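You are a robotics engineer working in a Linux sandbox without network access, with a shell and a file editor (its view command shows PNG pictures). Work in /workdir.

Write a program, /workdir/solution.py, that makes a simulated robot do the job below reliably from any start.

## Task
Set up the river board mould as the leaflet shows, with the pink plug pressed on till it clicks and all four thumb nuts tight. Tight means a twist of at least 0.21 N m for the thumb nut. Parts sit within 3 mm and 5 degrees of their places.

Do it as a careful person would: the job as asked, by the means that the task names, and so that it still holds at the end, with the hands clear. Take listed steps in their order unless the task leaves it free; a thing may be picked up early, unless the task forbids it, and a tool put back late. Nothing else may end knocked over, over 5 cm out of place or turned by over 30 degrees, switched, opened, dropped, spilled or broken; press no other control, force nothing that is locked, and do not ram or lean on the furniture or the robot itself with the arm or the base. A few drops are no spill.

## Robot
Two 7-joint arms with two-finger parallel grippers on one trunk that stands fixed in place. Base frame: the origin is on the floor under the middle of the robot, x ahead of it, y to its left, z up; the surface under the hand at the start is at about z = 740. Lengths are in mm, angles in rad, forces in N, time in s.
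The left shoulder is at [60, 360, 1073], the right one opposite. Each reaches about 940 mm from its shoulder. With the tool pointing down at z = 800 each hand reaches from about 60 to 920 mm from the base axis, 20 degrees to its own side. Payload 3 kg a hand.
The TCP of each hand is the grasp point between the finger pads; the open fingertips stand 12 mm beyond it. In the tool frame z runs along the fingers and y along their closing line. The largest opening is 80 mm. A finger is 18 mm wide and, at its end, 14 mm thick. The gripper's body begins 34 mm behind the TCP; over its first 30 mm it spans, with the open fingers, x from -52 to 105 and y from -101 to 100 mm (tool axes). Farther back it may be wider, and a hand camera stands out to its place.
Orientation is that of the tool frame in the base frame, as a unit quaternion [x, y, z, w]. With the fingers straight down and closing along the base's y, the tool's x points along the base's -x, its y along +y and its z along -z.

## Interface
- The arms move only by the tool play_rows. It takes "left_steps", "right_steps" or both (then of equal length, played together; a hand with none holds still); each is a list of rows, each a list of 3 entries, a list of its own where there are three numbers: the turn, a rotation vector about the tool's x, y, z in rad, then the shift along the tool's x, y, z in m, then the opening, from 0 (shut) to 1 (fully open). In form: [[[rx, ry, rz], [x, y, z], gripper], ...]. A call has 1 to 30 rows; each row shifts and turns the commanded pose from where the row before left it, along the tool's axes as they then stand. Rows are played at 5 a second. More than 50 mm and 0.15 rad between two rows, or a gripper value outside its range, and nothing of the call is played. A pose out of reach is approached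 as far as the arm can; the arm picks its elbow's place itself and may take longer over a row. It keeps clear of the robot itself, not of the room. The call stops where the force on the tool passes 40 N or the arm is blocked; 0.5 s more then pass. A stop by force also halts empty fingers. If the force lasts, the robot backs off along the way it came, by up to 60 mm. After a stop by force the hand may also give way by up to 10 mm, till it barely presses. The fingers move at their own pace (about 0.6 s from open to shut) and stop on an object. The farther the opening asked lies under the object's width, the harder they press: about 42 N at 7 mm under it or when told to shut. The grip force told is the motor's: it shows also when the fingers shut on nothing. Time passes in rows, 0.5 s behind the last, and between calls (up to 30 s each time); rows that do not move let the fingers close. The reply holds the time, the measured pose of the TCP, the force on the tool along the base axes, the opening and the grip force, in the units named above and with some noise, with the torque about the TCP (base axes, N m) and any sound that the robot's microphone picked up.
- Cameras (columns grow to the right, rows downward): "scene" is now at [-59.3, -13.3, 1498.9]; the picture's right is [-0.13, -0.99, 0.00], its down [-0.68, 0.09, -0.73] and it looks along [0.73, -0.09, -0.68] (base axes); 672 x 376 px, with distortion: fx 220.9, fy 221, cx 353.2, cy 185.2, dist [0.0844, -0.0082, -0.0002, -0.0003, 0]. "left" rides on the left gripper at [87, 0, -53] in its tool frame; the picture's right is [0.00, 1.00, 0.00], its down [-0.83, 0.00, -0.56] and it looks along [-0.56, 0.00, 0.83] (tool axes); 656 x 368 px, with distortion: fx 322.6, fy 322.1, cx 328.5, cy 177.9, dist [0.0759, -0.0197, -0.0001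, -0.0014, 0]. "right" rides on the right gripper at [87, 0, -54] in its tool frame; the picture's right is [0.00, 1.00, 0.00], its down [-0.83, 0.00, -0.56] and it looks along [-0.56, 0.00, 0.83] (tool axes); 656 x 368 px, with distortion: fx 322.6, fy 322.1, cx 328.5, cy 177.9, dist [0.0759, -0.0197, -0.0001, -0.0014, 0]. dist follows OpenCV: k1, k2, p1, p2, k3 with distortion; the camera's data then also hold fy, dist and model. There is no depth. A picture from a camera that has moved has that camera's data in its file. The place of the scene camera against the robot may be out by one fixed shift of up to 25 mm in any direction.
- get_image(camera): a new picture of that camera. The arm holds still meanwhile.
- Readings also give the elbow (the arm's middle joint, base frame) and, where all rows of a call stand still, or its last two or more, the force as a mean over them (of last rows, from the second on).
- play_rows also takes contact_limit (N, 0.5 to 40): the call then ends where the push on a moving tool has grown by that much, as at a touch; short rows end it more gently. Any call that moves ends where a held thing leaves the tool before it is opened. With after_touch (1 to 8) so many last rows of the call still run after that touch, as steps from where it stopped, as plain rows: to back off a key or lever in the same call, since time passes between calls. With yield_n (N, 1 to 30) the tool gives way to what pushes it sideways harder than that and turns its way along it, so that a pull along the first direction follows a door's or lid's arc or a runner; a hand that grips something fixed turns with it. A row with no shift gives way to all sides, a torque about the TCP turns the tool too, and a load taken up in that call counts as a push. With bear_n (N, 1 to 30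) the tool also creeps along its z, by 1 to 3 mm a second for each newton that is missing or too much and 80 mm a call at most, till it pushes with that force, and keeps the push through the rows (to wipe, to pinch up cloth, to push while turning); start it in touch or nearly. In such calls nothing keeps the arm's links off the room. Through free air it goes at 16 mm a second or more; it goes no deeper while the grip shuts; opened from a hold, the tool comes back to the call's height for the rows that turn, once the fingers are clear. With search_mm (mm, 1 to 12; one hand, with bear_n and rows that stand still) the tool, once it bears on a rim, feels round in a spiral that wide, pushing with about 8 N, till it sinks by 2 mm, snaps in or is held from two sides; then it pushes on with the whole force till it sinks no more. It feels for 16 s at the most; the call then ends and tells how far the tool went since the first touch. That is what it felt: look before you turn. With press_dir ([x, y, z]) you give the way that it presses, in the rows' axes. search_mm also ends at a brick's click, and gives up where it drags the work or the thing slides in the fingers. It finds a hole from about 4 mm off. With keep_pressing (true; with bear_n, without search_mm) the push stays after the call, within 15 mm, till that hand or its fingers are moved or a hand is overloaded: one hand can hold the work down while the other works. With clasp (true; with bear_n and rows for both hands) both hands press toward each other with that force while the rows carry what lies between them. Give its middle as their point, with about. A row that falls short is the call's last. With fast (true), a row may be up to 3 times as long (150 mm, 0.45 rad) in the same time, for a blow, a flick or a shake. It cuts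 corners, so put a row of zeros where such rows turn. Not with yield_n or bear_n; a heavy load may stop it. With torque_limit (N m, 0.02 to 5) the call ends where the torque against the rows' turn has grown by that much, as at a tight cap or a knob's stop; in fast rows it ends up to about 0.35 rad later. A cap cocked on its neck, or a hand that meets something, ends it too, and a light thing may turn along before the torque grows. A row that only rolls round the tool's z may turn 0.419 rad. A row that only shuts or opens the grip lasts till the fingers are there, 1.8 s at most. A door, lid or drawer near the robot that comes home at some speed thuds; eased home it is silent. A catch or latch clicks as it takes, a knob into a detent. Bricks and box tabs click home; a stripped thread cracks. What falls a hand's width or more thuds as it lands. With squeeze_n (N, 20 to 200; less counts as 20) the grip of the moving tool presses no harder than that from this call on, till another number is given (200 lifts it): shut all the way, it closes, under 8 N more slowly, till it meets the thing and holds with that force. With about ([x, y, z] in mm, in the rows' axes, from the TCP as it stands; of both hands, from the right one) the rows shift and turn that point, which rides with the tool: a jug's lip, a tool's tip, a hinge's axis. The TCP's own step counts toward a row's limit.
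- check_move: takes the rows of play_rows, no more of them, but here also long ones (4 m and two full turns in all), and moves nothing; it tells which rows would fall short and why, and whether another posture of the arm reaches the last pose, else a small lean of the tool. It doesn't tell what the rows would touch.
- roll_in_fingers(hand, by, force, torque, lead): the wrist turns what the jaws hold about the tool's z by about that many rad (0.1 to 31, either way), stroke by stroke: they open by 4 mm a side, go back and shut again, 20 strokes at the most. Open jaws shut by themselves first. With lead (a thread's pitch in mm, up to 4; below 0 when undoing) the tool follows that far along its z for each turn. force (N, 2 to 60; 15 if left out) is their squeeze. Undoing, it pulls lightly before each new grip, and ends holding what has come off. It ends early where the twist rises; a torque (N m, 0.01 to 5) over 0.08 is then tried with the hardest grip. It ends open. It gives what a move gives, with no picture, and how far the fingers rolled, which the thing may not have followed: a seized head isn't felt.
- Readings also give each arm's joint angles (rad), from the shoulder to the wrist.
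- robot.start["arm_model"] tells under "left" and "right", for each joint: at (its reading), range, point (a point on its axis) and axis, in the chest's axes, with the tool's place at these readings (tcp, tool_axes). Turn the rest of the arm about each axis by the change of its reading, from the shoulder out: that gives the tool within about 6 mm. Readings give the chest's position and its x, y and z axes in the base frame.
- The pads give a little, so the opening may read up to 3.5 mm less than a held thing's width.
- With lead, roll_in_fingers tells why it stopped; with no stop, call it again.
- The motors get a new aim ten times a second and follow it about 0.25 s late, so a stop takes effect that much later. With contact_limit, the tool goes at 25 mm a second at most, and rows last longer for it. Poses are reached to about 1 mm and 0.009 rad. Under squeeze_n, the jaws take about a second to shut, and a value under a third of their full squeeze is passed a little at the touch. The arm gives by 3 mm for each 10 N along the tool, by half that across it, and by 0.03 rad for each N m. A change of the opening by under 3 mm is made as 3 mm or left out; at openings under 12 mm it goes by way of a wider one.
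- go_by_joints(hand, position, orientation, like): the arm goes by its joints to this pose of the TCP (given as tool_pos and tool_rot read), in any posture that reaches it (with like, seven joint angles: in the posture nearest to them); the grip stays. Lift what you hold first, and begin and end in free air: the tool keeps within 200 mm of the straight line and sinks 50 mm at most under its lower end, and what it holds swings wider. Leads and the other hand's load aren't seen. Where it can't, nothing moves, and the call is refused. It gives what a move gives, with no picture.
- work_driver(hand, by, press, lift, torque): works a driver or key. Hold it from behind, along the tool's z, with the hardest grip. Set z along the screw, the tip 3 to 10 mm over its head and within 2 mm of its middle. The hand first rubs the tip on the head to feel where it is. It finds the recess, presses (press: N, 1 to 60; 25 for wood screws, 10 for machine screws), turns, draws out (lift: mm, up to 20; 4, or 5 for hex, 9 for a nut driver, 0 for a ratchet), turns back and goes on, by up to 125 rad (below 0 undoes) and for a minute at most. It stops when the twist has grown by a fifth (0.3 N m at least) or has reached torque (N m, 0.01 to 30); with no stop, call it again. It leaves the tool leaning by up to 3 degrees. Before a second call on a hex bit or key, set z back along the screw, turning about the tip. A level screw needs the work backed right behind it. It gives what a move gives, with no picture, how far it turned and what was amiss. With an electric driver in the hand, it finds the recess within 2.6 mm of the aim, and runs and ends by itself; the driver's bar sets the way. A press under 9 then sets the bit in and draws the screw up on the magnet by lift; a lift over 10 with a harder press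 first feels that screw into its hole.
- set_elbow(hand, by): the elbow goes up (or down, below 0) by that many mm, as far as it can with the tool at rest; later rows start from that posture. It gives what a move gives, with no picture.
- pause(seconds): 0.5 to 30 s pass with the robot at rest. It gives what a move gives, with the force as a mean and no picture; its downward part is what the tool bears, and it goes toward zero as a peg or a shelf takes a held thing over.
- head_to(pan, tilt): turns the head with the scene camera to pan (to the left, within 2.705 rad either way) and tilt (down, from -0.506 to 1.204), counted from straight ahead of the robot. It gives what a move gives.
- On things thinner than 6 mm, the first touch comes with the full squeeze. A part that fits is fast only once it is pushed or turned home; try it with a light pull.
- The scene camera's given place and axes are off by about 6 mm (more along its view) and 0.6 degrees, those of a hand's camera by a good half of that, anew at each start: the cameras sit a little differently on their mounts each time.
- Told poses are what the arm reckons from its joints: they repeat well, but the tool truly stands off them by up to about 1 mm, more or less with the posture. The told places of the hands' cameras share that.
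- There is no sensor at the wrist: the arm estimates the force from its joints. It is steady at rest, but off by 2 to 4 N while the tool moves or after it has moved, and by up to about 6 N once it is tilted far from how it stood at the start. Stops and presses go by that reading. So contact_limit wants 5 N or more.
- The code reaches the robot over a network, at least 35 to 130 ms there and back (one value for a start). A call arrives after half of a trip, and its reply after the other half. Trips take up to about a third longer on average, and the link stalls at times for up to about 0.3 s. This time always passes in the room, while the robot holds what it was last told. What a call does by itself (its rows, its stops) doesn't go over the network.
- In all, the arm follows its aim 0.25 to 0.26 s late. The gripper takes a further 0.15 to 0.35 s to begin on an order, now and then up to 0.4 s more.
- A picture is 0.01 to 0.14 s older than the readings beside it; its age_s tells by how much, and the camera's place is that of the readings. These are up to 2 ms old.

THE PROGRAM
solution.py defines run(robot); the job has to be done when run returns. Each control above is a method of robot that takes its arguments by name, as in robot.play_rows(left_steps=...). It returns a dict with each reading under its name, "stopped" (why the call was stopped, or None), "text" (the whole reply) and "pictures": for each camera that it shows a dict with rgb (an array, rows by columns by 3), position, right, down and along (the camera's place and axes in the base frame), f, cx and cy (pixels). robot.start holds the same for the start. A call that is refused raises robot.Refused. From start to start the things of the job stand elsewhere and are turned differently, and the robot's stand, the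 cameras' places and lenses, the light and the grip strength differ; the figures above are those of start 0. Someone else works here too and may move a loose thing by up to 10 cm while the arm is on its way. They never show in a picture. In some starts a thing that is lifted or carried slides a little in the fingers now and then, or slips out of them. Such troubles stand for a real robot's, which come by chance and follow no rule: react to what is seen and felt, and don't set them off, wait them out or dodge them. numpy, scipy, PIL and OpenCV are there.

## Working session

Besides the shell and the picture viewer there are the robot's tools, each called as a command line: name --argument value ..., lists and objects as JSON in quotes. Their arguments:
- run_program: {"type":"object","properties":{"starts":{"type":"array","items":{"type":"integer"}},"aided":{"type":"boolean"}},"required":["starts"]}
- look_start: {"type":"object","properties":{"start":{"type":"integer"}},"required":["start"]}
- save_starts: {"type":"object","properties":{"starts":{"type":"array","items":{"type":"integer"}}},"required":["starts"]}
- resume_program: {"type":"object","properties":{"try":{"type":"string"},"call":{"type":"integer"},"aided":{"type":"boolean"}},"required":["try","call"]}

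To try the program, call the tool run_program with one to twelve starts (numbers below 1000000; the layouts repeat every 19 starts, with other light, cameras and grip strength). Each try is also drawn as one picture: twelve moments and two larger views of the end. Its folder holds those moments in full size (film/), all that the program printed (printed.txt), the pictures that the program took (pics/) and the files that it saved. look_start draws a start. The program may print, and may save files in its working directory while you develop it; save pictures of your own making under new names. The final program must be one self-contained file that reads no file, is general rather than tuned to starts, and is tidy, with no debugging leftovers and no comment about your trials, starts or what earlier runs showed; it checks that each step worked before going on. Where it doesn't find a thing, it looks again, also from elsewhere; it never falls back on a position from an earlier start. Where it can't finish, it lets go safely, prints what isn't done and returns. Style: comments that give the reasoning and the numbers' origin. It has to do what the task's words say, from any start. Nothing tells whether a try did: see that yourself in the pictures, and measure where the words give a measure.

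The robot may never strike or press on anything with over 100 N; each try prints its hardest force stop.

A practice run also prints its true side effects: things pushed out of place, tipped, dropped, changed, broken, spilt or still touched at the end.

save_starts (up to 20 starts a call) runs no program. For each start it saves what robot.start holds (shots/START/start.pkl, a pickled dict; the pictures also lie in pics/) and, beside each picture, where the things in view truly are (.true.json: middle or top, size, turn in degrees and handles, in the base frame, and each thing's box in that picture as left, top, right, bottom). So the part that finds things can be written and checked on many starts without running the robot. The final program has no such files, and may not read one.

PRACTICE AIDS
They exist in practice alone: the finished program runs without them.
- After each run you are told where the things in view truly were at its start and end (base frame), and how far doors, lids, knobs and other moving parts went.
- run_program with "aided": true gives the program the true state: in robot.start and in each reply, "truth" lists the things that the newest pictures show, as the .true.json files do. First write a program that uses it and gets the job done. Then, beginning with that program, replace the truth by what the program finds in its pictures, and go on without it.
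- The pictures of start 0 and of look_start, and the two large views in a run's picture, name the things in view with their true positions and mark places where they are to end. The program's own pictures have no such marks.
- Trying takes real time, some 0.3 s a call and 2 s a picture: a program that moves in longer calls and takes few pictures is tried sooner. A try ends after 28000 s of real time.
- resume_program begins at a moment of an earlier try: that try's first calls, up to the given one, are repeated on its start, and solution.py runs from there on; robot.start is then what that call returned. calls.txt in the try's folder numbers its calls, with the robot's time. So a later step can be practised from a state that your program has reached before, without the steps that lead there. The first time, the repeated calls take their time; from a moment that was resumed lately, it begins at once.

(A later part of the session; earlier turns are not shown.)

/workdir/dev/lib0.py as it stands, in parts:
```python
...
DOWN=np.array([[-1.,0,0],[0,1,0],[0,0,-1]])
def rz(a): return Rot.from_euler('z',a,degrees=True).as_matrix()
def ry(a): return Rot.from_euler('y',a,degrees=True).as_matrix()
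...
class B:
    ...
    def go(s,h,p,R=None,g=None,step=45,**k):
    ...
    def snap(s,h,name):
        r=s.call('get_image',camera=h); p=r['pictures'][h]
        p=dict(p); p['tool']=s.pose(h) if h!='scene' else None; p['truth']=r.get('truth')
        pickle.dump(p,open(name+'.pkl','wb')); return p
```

run_program --starts '[0]' --aided true

```text
start 0: the program ran to its end; ended at 21 s after 22 calls; force stops 0; side effects: none; picture: runs/003_start0/film.png
truly, at the start (base frame, mm): mould base middle [707.0, -113.0, 792.0], turned -88.0 degrees; long wall middle [745.0, 75.0, 770.0], turned -178.0 degrees; end wall middle [810.0, 206.0, 770.0], turned -88.0 degrees; walnut slab middle [718.0, 136.0, 762.0], turned 2.0 degrees; press block middle [660.0, 201.0, 760.0], turned -88.0 degrees; clamp bar middle [783.0, 260.0, 765.0], turned -88.0 degrees; long wall middle [759.0, -297.0, 770.0], turned 2.0 degrees; end wall middle [834.0, -423.0, 770.0], turned -88.0 degrees; maple slab middle [736.0, -361.0, 762.0], turned -178.0 degrees; press block middle [684.0, -429.0, 760.0], turned -88.0 degrees; clamp bar middle [811.0, -479.0, 765.0], turned -88.0 degrees; thick washer middle [746.0, 317.0, 761.0], turned -88.0 degrees; thick washer middle [811.0, 319.0, 761.0], turned -88.0 degrees; thick washer middle [778.0, -538.0, 761.0], turned -88.0 degrees; thick washer middle [843.0, -536.0, 761.0], turned -88.0 degrees; thumb nut middle [655.0, 258.0, 760.0], turned 2.0 degrees
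truly, at the end (base frame, mm): mould base middle [707.0, -113.0, 792.0], turned -88.0 degrees; long wall middle [745.0, 75.0, 770.0], turned -178.0 degrees; end wall middle [810.0, 206.0, 770.0], turned -88.0 degrees; walnut slab middle [718.0, 136.0, 762.0], turned 2.0 degrees; press block middle [660.0, 201.0, 760.0], turned -88.0 degrees; clamp bar middle [783.0, 260.0, 765.0], turned -88.0 degrees; long wall middle [759.0, -297.0, 770.0], turned 2.0 degrees; end wall middle [834.0, -423.0, 770.0], turned -88.0 degrees; maple slab middle [736.0, -361.0, 762.0], turned -178.0 degrees; press block middle [684.0, -429.0, 760.0], turned -88.0 degrees; clamp bar middle [811.0, -479.0, 765.0], turned -88.0 degrees; thick washer middle [746.0, 317.0, 761.0], turned -88.0 degrees; thick washer middle [811.0, 319.0, 761.0], turned -88.0 degrees; thumb nut middle [655.0, 258.0, 760.0], turned 2.0 degrees; thumb nut middle [676.0, 317.0, 760.0], turned 2.0 degrees; thumb nut middle [683.0, -486.0, 760.0], turned 2.0 degrees
  420 1050] err [ 0.3 -0.7 -0.5] [ 0.   -0.11  0.11] F [-1.3, -0.6, -1.6] gap 80.0 t 2.2 
t: 2.2
left_tool_pos: [500.3, 419.3, 1049.5]
left_tool_rot: [-0.001, 1.0, 0.0, 0.001]
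left_force: [-1.3, -0.6, -1.6]
left_ft_torque: [0.06, -0.36, 0.0]
left_finger_gap: 80.0
left_grip_force: 0.1
left_joint angles: [-0.035, -0.286, -0.094, 2.44, -0.033, 0.986, -0.106]
left_elbow: [48.9, 367.0, 1399.0]
right_tool_pos: [552.2, -255.6, 1073.6]
right_tool_rot: [0.0, 1.0, 0.0, 0.0]
right_force: [0.0, -1.9, 0.5]
right_ft_torque: [0.16, -0.02, -0.01]
right_finger_gap: 80.0
right_grip_force: 0.0
right_joint angles: [0.117, -0.133, 0.089, 2.217, 0.014, 1.058, 0.199]
right_elbow: [98.0, -348.0, 1397.1]
left joints allow a turn about the tool's z of: [3.665, -2.269]
chest position: [-0.1, 0.0, 1072.8]
chest axes: [[1.0, 0.0, 0.0], [0.0, 1.0, 0.0], [0.0, 0.0, 1.0]]
head pan, tilt: [-0.126, 0.749] dict_keys(['stopped', 'text', 't', 'left_tool_pos', 'left_tool_rot', 'left_force', 'left_ft_torque', 'left_finger_gap', 'left_grip_force', 'left_joint angles', 'left_elbow', 'right_tool_pos', 'right_tool_rot', 'right_force', 'right_ft_torque', 'right_finger_gap', 'right_grip_force', 'right_joint angles', 'right_elbow', "left joints allow a turn about the tool's z of", 'chest position', 'chest axes', 'head pan, tilt', 'truth', 'pictures'])
right go [ 674.9  -54.1 1020. ] err [-0.3 -0.1  0.6] [-0.37  0.19 -0.07] F [0.4, 0.2, 0.5] gap 80.0 t 4.1 
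right go [ 851.3   52.1 1010. ] err [-0.4  0.6  1.2] [ 0.4  -0.16  0.17] F [0.6, 0.0, -0.8] gap 80.0 t 6.4 
right go [ 854.8  -47.8 1010. ] err [ 0.6 -1.1 -0.3] [-0.04 -0.02  0.03] F [0.9, 0.4, -0.3] gap 80.0 t 7.9 
right go [ 858.3 -147.7 1010. ] err [-1.6  1.2  0.4] [ 0.04 -0.02  0.17] F [1.0, 1.0, -1.1] gap 80.0 t 9.3 
right go [ 838.3 -148.4  930. ] err [ 1.3  0.3 -0.4] [-0.15  0.08 -0.  ] F [0.2, -1.2, -1.1] gap 80.0 t 10.7 
right go [834.8 -48.5 930. ] err [ 0.9 -1.2  0.6] [-0.12  0.19 -0.11] F [0.2, -0.5, 0.1] gap 80.0 t 12.1 
right go [831.3  51.4 930. ] err [-0.   0.3  0. ] [ 0.28 -0.05 -0.23] F [0.8, 0.3, -0.1] gap 80.0 t 13.5 
right go [801.4  50.4 870. ] err [ 0.1 -0.1 -0.1] [-0.11 -0.17 -0.11] F [0.8, 1.3, 0.5] gap 80.0 t 14.9 
right go [814.8 -49.2 880. ] err [0.3 1.1 0.5] [-0.04 -0.02  0.03] F [0.0, -0.4, -1.2] gap 80.0 t 17.0 
right go [ 818.3 -149.1  880. ] err [ 0.2 -0.2  0. ] [-0.04 -0.02  0.03] F [1.8, 0.0, 0.0] gap 80.0 t 18.6 
right go [ 707. -113. 1000.] err [ 0.1 -1.8 -1.8] [0.34 0.12 0.18] F [0.0, 0.5, 0.0] gap 80.0 t 21.1
```

```bash
cd /workdir; ls -R runs/003_start0 | head -70; cat > dev/mont.py <<'E'
import sys,pickle,numpy as np,cv2
from PIL import Image
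def load(f):
    if f.endswith('.pkl'): return pickle.load(open(f,'rb'))['rgb']
    return np.array(Image.open(f).convert('RGB'))
out,cols,sc,rot=sys.argv[1],int(sys.argv[2]),float(sys.argv[3]),int(sys.argv[4])
ims=[load(f) for f in sys.argv[5:]]
ims=[cv2.resize(i[::-1,::-1] if rot else i,None,fx=sc,fy=sc,interpolation=cv2.INTER_CUBIC if sc>=1 else cv2.INTER_AREA) for i in ims]
h=max(i.shape[0] for i in ims);w=max(i.shape[1] for i in ims)
W=np.zeros((h*((len(ims)+cols-1)//cols),w*cols,3),np.uint8)
for k,i in enumerate(ims):
    i=np.ascontiguousarray(i)
    if len(ims)>1: cv2.putText(i,sys.argv[5+k].split('/')[-1][:-4],(3,13),0,.45,(255,255,0),1)
    W[k//cols*h:k//cols*h+i.shape[0],k%cols*w:k%cols*w+i.shape[1]]=i
Image.fromarray(W).save(out)
E
D=$(dirname $(find runs/003_start0 -name leaf_all.pkl)); python3 dev/mont.py dev/v.png 1 2 1 $D/leaf_all.pkl
```

```text
runs/003_start0:
calls.txt
film
film.png
leaf_0.pkl
leaf_1.pkl
leaf_2.pkl
leaf_3.pkl
leaf_4.pkl
leaf_5.pkl
leaf_6.pkl
leaf_7.pkl
leaf_8.pkl
leaf_all.pkl
pics
printed.txt
solution.py

runs/003_start0/film:
00_0s.png
01_0s.png
02_6s.png
03_6s.png
04_6s.png
05_12s.png
06_12s.png
07_17s.png
08_17s.png
09_17s.png
10_21s.png
11_21s.png

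runs/003_start0/pics:
000_left.json
000_left.png
000_right.json
000_right.png
000_scene.json
000_scene.png
003_right.json
003_right.png
006_right.json
006_right.png
008_right.json
008_right.png
010_right.json
010_right.png
012_right.json
012_right.png
015_right.json
015_right.png
017_right.json
017_right.png
019_right.json
019_right.png
021_right.json
021_right.png
024_right.json
024_right.png
```

View /workdir/dev/v.png

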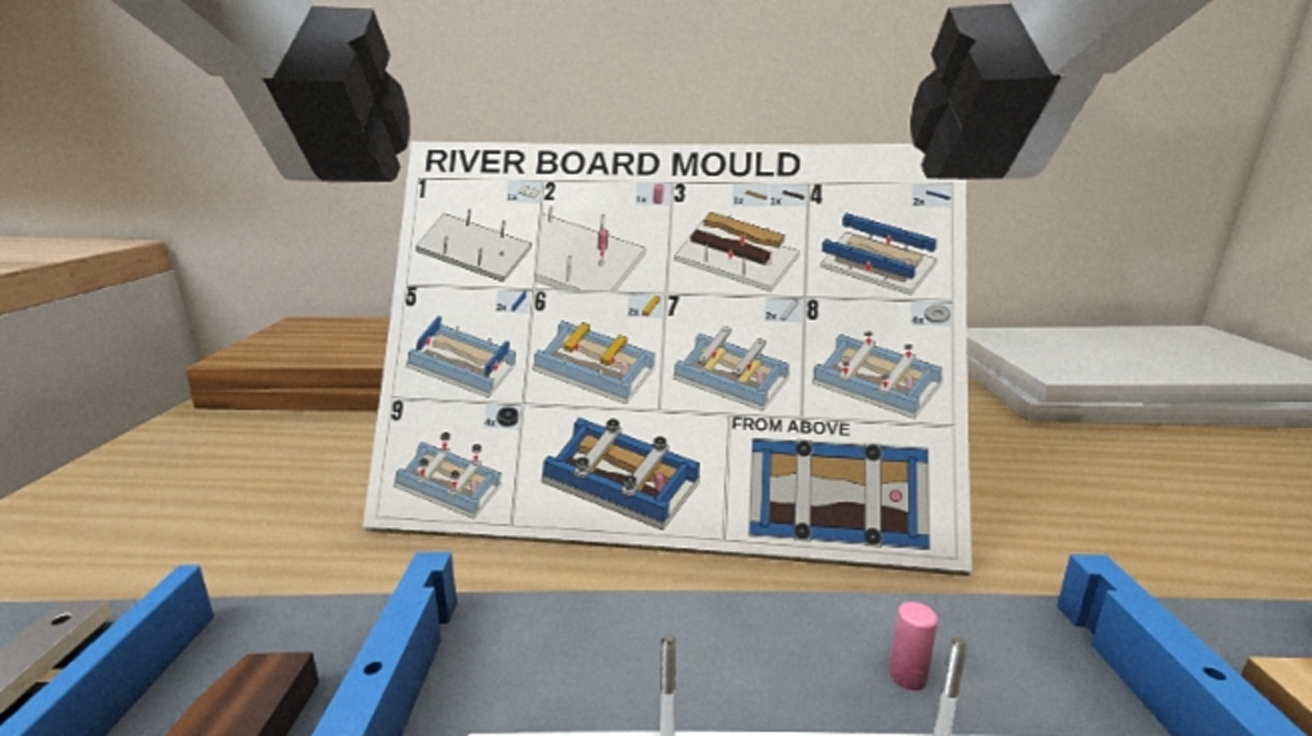

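```bash
cd /workdir; D=runs/003_start0; python3 dev/mont.py dev/v.png 2 1.5 1 $D/leaf_{0,2,5,3,6,8}.pkl
```

```text
(no output)
```

View /workdir/dev/v.png

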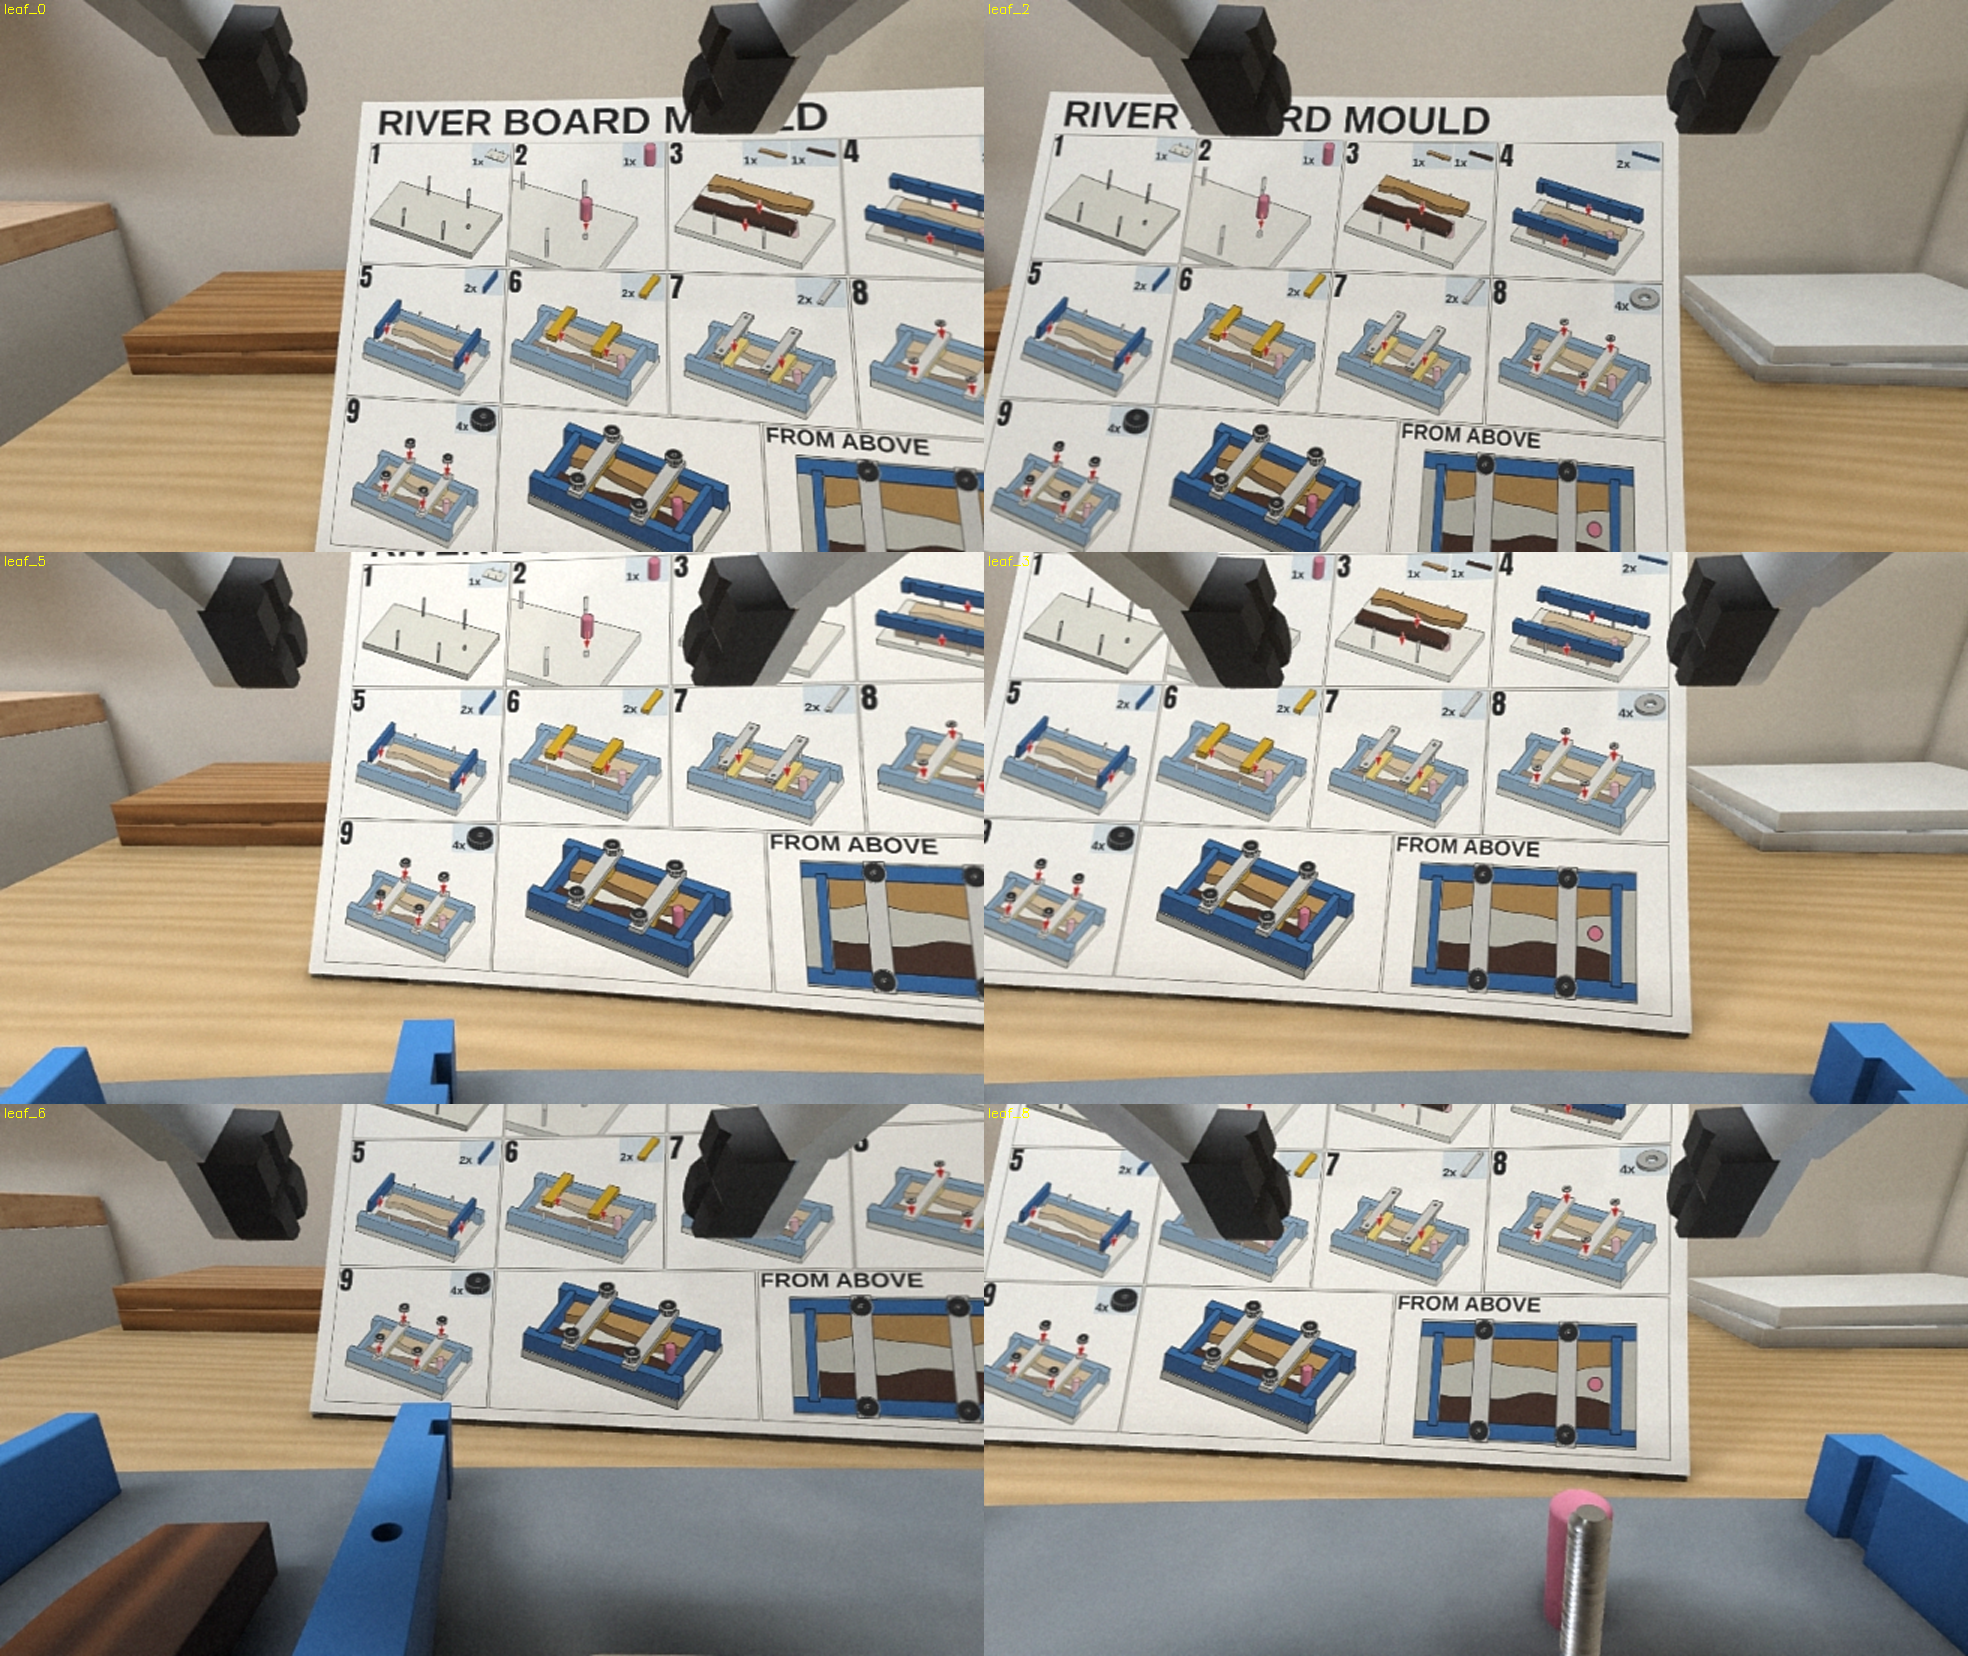

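View /workdir/runs/003_start0/film.png

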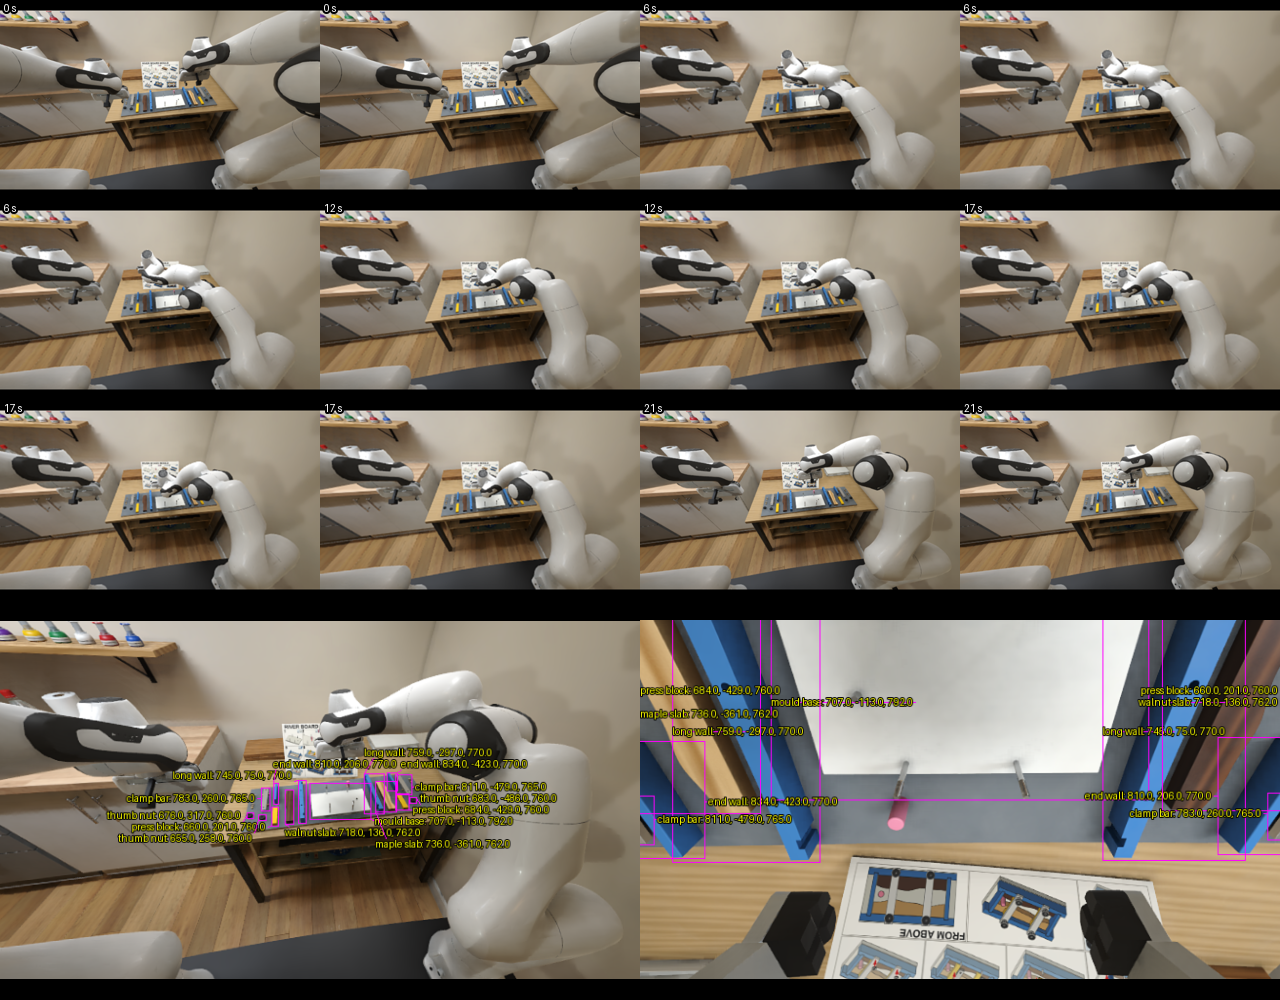

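```bash
cd /workdir; cat runs/003_start0/calls.txt | cut -c1-200 | head -8; cat > dev/e2.py <<'E'
def run(robot):
    b=B(robot)
    O=np.array([707,-113,0.]); A=rz(2)
    W=lambda x,y,z:O+A@np.array([x,y,0])+[0,0,z]
    CAM=np.array([87,0,-53.5])
    def look(h,x,y,z,name,tilt=34,yaw=0):
        # camera at x,y,z ; tilt 34 = straight down
        R=A@rz(yaw)@ry(tilt)@DOWN
        b.go(h,W(x,y,z)-R@CAM,R); p=b.snap(h,name)
        return p
    b.go('left',[500,420,1050],DOWN)
    R=A@ry(-35)@DOWN
    b.go('right',W(150,-40,930),R)
    b.go('right',W(205,-50,880),R); b.snap('right','above')
    b.go('right',W(150,-40,930),R)
    b.go('right',W(0,0,1000),A@DOWN)
    h='right'
    look(h,0,0,1050,'r_base')
    look(h,0,-70,970,'r_base2')
    look(h,0,70,970,'r_base3')
    look(h,100,-60,970,'r_plug')
    look(h,45,-310,1080,'r_side')
    look(h,-20,-220,960,'r_a')
    look(h,110,-220,960,'r_b')
    look(h,100,-380,920,'r_c')
    look(h,-20,-380,920,'r_d')
    look(h,-50,-400,870,'r_e',0)
    look(h,-50,-70,900,'r_f',0)
    b.go('right',[500,-420,1050],DOWN)
    h='left'
    look(h,0,0,1050,'l_base')
    look(h,45,310,1080,'l_side')
    look(h,-20,220,960,'l_a')
    look(h,110,220,960,'l_b')
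    look(h,100,380,920,'l_c')
    look(h,-20,380,920,'l_d')
    print(b.last['truth'])
E
cat dev/lib0.py dev/e2.py > solution.py
```

```text
1 2.2 s play_rows
2 4.1 s play_rows
3 4.2 s get_image
4 6.4 s play_rows
5 6.5 s get_image
6 7.9 s play_rows
7 8.0 s get_image
8 9.3 s play_rows
```

```bash
cd /workdir; cat > dev/e2.py <<'E'
def run(robot):
    b=B(robot)
    O=np.array([707,-113,0.]); A=rz(2)
    W=lambda x,y,z:O+A@np.array([x,y,0])+[0,0,z]
    CAM=np.array([87,0,-53.5])
    def look(h,x,y,z,name,tilt=34,yaw=0):
        # camera at x,y,z ; tilt 34 = straight down
        R=A@rz(yaw)@ry(tilt)@DOWN
        b.go(h,W(x,y,z)-R@CAM,R); p=b.snap(h,name)
        return p
    b.go('left',[500,420,1050],DOWN)
    R=A@ry(-35)@DOWN
    b.go('right',W(100,-40,960),R)
    b.go('right',W(150,-40,930),R)
    b.go('right',W(205,-50,880),R); b.snap('right','above')
    b.go('right',W(150,-40,930),R)
    b.go('right',W(0,0,1000),A@DOWN)
    h='right'
    look(h,-170,-70,930,'r_f',0)
    look(h,-170,0,1000,'r_f2',0)
    look(h,-150,-380,930,'r_e',0)
    look(h,-110,-400,850,'r_e2',0)
    look(h,-20,-400,850,'r_e3',0)
    look(h,-100,-250,1050,'r_e4',0)
    look(h,0,-200,1050,'r_y90',0,-90)
    look(h,0,0,1050,'r_base',34,-180)
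    look(h,0,-70,980,'r_base2',34,-180)
    look(h,0,70,980,'r_base3',34,-180)
    look(h,100,-60,980,'r_plug',34,-180)
    look(h,45,-310,1080,'r_side',34,-180)
    look(h,-20,-220,960,'r_a',34,-180)
    look(h,110,-220,960,'r_b',34,-180)
    look(h,100,-380,920,'r_c',34,-180)
    look(h,-20,-380,920,'r_d',34,-180)
    b.go('right',[500,-420,1050],rz(-120)@DOWN)
    h='left'
    look(h,-150,380,930,'l_e',0)
    look(h,0,300,1050,'l_y90',0,-90)
    look(h,45,310,1080,'l_side',34,-180)
    look(h,0,0,1050,'l_base',34,-180)
    look(h,-20,220,980,'l_a',34,-180)
    look(h,110,220,960,'l_b',34,-180)
    look(h,100,380,920,'l_c',34,-180)
    look(h,-20,380,920,'l_d',34,-180)
    print(b.last['truth'])
E
cat dev/lib0.py dev/e2.py > solution.py
```

```text
(no output)
```

run_program --starts '[0]' --aided true

```text
start 0: the program ran to its end; ended at 64 s after 56 calls; force stops 0; side effects: none; picture: runs/004_start0/film.png
truly, at the start (base frame, mm): mould base middle [707.0, -113.0, 792.0], turned -88.0 degrees; long wall middle [745.0, 75.0, 770.0], turned -178.0 degrees; end wall middle [810.0, 206.0, 770.0], turned -88.0 degrees; walnut slab middle [718.0, 136.0, 762.0], turned 2.0 degrees; press block middle [660.0, 201.0, 760.0], turned -88.0 degrees; clamp bar middle [783.0, 260.0, 765.0], turned -88.0 degrees; long wall middle [759.0, -297.0, 770.0], turned 2.0 degrees; end wall middle [834.0, -423.0, 770.0], turned -88.0 degrees; maple slab middle [736.0, -361.0, 762.0], turned -178.0 degrees; press block middle [684.0, -429.0, 760.0], turned -88.0 degrees; clamp bar middle [811.0, -479.0, 765.0], turned -88.0 degrees; thick washer middle [746.0, 317.0, 761.0], turned -88.0 degrees; thick washer middle [811.0, 319.0, 761.0],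 turned -88.0 degrees; thick washer middle [778.0, -538.0, 761.0], turned -88.0 degrees; thick washer middle [843.0, -536.0, 761.0], turned -88.0 degrees; thumb nut middle [655.0, 258.0, 760.0], turned 2.0 degrees
truly, at the end (base frame, mm): mould base middle [707.0, -113.0, 792.0], turned -88.0 degrees; long wall middle [745.0, 75.0, 770.0], turned -178.0 degrees; end wall middle [810.0, 206.0, 770.0], turned -88.0 degrees; walnut slab middle [718.0, 136.0, 762.0], turned 2.0 degrees; press block middle [660.0, 201.0, 760.0], turned -88.0 degrees; clamp bar middle [783.0, 260.0, 765.0], turned -88.0 degrees; long wall middle [759.0, -297.0, 770.0], turned 2.0 degrees; end wall middle [834.0, -423.0, 770.0], turned -88.0 degrees; maple slab middle [736.0, -361.0, 762.0], turned -178.0 degrees; press block middle [684.0, -429.0, 760.0], turned -88.0 degrees; clamp bar middle [811.0, -479.0, 765.0], turned -88.0 degrees; thick washer middle [746.0, 317.0, 761.0], turned -88.0 degrees; thick washer middle [778.0, -538.0, 761.0], turned -88.0 degrees; thumb nut middle [655.0, 258.0, 760.0], turned 2.0 degrees; thumb nut middle [676.0, 317.0, 760.0], turned 2.0 degrees; thumb nut middle [683.0, -486.0, 760.0], turned 2.0 degrees
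0.26] F [-1.0, -2.6, 0.1] gap 80.0 t 61.3 
left go [751.5 268.8 827. ] err [ 0.6  0.3 -0.3] [ 0.01 -0.08 -0.08] F [0.3, -1.8, -0.7] gap 80.0 t 62.9 
left go [631.6 264.6 827. ] err [ 0.6 -0.3  0.1] [-0.16 -0.55  0.11] F [1.2, -1.4, 1.1] gap 80.0 t 64.3 
[{'name': 'mould base', 'centre': [707.0, -113.0, 792.0], 'size': [280.0, 160.0, 81.0], 'yaw': -88.0, 'tilt': 0, 'foot_top_z': [752.0, 833.0]}, {'name': 'long wall', 'centre': [745.0, 75.0, 770.0], 'size': [280.0, 20.0, 36.0], 'yaw': -178.0, 'tilt': 0, 'foot_top_z': [752.0, 788.0]}, {'name': 'end wall', 'centre': [810.0, 206.0, 770.0], 'size': [12.0, 124.0, 36.0], 'yaw': -88.0, 'tilt': 0, 'foot_top_z': [752.0, 788.0]}, {'name': 'walnut slab', 'centre': [718.0, 136.0, 762.0], 'size': [216.0, 41.0, 20.0], 'yaw': 2.0, 'tilt': 0, 'foot_top_z': [752.0, 772.0]}, {'name': 'press block', 'centre': [660.0, 201.0, 760.0], 'size': [24.0, 106.0, 16.0], 'yaw': -88.0, 'tilt': 0, 'foot_top_z': [752.0, 768.0]}, {'name': 'clamp bar', 'centre': [783.0, 260.0, 765.0], 'size': [24.0, 164.0, 10.0], 'yaw': -88.0, 'tilt': 0, 'foot_top_z': [760.0, 770.0]}, {'name': 'long wall', 'centre': [759.0, -297.0, 770.0], 'size': [280.0, 20.0, 36.0], 'yaw': 2.0, 'tilt': 0, 'foot_top_z': [752.0, 788.0]}, {'name': 'end wall', 'centre': [834.0, -423.0, 770.0], 'size': [12.0, 124.0, 36.0], 'yaw': -88.0, 'tilt': 0, 'foot_top_z': [752.0, 788.0]}, {'name': 'maple slab', 'centre': [736.0, -361.0, 762.0], 'size': [216.0, 43.0, 20.0], 'yaw': -178.0, 'tilt': 0, 'foot_top_z': [752.0, 772.0]}, {'name': 'press block', 'centre': [684.0, -429.0, 760.0], 'size': [24.0, 106.0, 16.0], 'yaw': -88.0, 'tilt': 0, 'foot_top_z': [752.0, 768.0]}, {'name': 'clamp bar', 'centre': [811.0, -479.0, 765.0], 'size': [24.0, 164.0, 10.0], 'yaw': -88.0, 'tilt': 0, 'foot_top_z': [760.0, 770.0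]}, {'name': 'thick washer', 'centre': [746.0, 317.0, 761.0], 'size': [18.0, 18.0, 3.0], 'yaw': -88.0, 'tilt': 0, 'foot_top_z': [760.0, 763.0]}, {'name': 'thick washer', 'centre': [778.0, -538.0, 761.0], 'size': [18.0, 18.0, 3.0], 'yaw': -88.0, 'tilt': 0, 'foot_top_z': [760.0, 763.0]}, {'name': 'thumb nut', 'centre': [655.0, 258.0, 760.0], 'size': [28.0, 28.0, 16.0], 'yaw': 2.0, 'tilt': 0, 'foot_top_z': [752.0, 768.0]}, {'name': 'thumb nut', 'centre': [676.0, 317.0, 760.0], 'size': [28.0, 28.0, 16.0], 'yaw': 2.0, 'tilt': 0, 'foot_top_z': [752.0, 768.0]}, {'name': 'thumb nut', 'centre': [683.0, -486.0, 760.0], 'size': [28.0, 28.0, 16.0], 'yaw': 2.0, 'tilt': 0, 'foot_top_z': [752.0, 768.0]}]
```

```bash
cd /workdir; D=runs/004_start0; cut -c1-130 $D/printed.txt | head -32; python3 dev/mont.py dev/v.png 2 1.5 0 $D/{r_base,r_side,r_a,r_b,r_c,r_d}.pkl;  python3 dev/mont.py dev/v2.png 2 1.5 1 $D/{above,r_f,r_e2,r_e3}.pkl
```

```text
left go [ 500  420 1050] err [-0.6  0.   0.1] [-0.11 -0.11  0.  ] F [-1.1, -2.6, -2.7] gap 80.0 t 1.4 
right go [ 808.3 -149.5  960. ] err [-0.4  0.4 -0.3] [-0.12  0.08 -0.11] F [0.8, 0.8, -0.9] gap 80.0 t 3.7 
right go [ 858.3 -147.7  930. ] err [0.2 0.2 0.9] [-0.04  0.09  0.03] F [-0.6, -0.3, -0.1] gap 80.0 t 4.8 
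right go [ 913.6 -155.8  880. ] err [-0.1 -0.1 -0.9] [ 0.21 -0.05 -0.01] F [0.2, -0.4, 0.2] gap 80.0 t 5.9 
right go [ 858.3 -147.7  930. ] err [-0.  -0.2  0.5] [-0.03 -0.28  0.03] F [-0.1, 1.0, -0.8] gap 80.0 t 7.3 
right go [ 707. -113. 1000.] err [ 0.  -0.1  0.1] [ 0.   -0.11  0.29] F [0.4, 0.3, 0.0] gap 80.0 t 9.1 
right go [ 626.5 -185.9  876.5] err [-0.7  0.5  0.6] [ 0.    0.   -0.17] F [0.3, 0.4, 1.3] gap 80.0 t 10.5 
right go [ 624.1 -115.9  946.5] err [ 0.2 -0.2 -0.5] [-0.23  0.23 -0.17] F [-0.2, -1.0, -1.0] gap 80.0 t 11.9 
right go [ 657.3 -495.   876.5] err [ 0.8  0.5 -1. ] [0.34 0.12 0.29] F [0.2, -1.1, -0.1] gap 80.0 t 14.5 
right go [ 698.  -513.6  796.5] err [ 0.8 -0.  -0.4] [ 0.23  0.   -0.28] F [-0.3, -0.5, -0.1] gap 80.0 t 15.9 
right go [ 787.9 -510.4  796.5] err [-0.8  0.2  0.4] [-0.34 -0.01  0.06] F [-0.3, -0.8, 0.4] gap 80.0 t 17.1 
right go [ 702.7 -363.3  996.5] err [-0.3 -1.4 -1.2] [ 0.   -0.23 -0.05] F [0.0, -1.3, 0.1] gap 80.0 t 19.1 
right go [ 717.  -399.8  996.5] err [0.1 0.1 0.4] [ 0.32  0.17 -0.22] F [0.3, 0.0, 0.3] gap 80.0 t 22.2 
right go [ 664.8 -114.5  957. ] err [ 13.7 -77.8  10.9] [-7.38  6.86 23.74] F [1.1, 0.2, -0.6] gap 80.0 t 25.8 
right go [ 667.3 -184.4  887. ] err [11.3 -6.9 79.8] [-7.49  6.86 23.71] F [0.3, 0.4, 0.0] gap 80.0 t 27.5 
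right go [662.4 -44.5 887. ] err [  16.1 -146.4   79.8] [-7.38  6.97 23.75] F [0.2, 0.4, -0.3] gap 80.0 t 28.5 
right go [ 766.8 -170.9  887. ] err [-87.2 -19.8  78.3] [-7.47  6.52 23.69] F [0.1, -0.1, 0.0] gap 80.0 t 29.5 
right go [ 720.6 -422.7  987. ] err [-1.4  0.3  0.2] [ 0.3  -0.07 -0.23] F [-0.2, 1.5, -0.2] gap 80.0 t 31.5 
right go [ 652.5 -335.   867. ] err [-0.4 -0.9 -0.5] [-0.27  0.03  0.07] F [0.1, 0.8, -0.1] gap 80.0 t 33.2 
right go [ 782.4 -330.5  867. ] err [ 0.1 -0.5  0.2] [ 0.04  0.28 -0.19] F [0.6, 0.6, -1.3] gap 80.0 t 37.1 
right go [ 778.  -490.8  827. ] err [ 0.3 -1.2 -1.1] [ 0.09 -0.33  0.06] F [0.8, -0.1, -1.2] gap 80.0 t 38.9 
right go [ 658.1 -494.9  827. ] err [0.8 2.9 0.9] [-0.17  0.17  0.11] F [-0.1, 0.1, -1.9] gap 80.0 t 41.0 
right go [ 500 -420 1050] err [ 0.3 -2.   0. ] [ 0.2   0.11 -0.16] F [-0.4, 0.1, -1.1] gap 80.0 t 46.9 
left go [630.8 264.6 876.5] err [-0.8 -0.8 -0.6] [ 0.22  0.35 -0.05] F [-2.2, -2.2, -1.1] gap 80.0 t 48.9 
left go [699.6  99.9 996.5] err [-0.6  0.4  1.2] [-0.16 -0.   -0.38] F [-1.7, -1.4, -1.9] gap 80.0 t 52.1 
left go [699.  196.9 987. ] err [-1.   0.6 -0.1] [-0.2  -0.44 -0.15] F [-1.3, -2.4, 0.3] gap 80.0 t 55.5 
left go [ 664.8 -114.5  957. ] err [ 2.2  0.5 -0.9] [ 0.21 -0.08  0.46] F [0.5, -0.7, -0.3] gap 80.0 t 57.9 
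left go [637.2 104.7 887. ] err [-0.5 -1.2  0. ] [-0.06  0.03  0.14] F [1.5, -2.0, -0.5] gap 80.0 t 59.9 
left go [767.1 109.2 867. ] err [-0.4 -0.2 -0.6] [ 0.18  0.4  -0.26] F [-1.0, -2.6, 0.1] gap 80.0 t 61.3 
left go [751.5 268.8 827. ] err [ 0.6  0.3 -0.3] [ 0.01 -0.08 -0.08] F [0.3, -1.8, -0.7] gap 80.0 t 62.9 
left go [631.6 264.6 827. ] err [ 0.6 -0.3  0.1] [-0.16 -0.55  0.11] F [1.2, -1.4, 1.1] gap 80.0 t 64.3 
[{'name': 'mould base', 'centre': [707.0, -113.0, 792.0], 'size': [280.0, 160.0, 81.0], 'yaw': -88.0, 'tilt': 0, 'foot_top_z': [75
```

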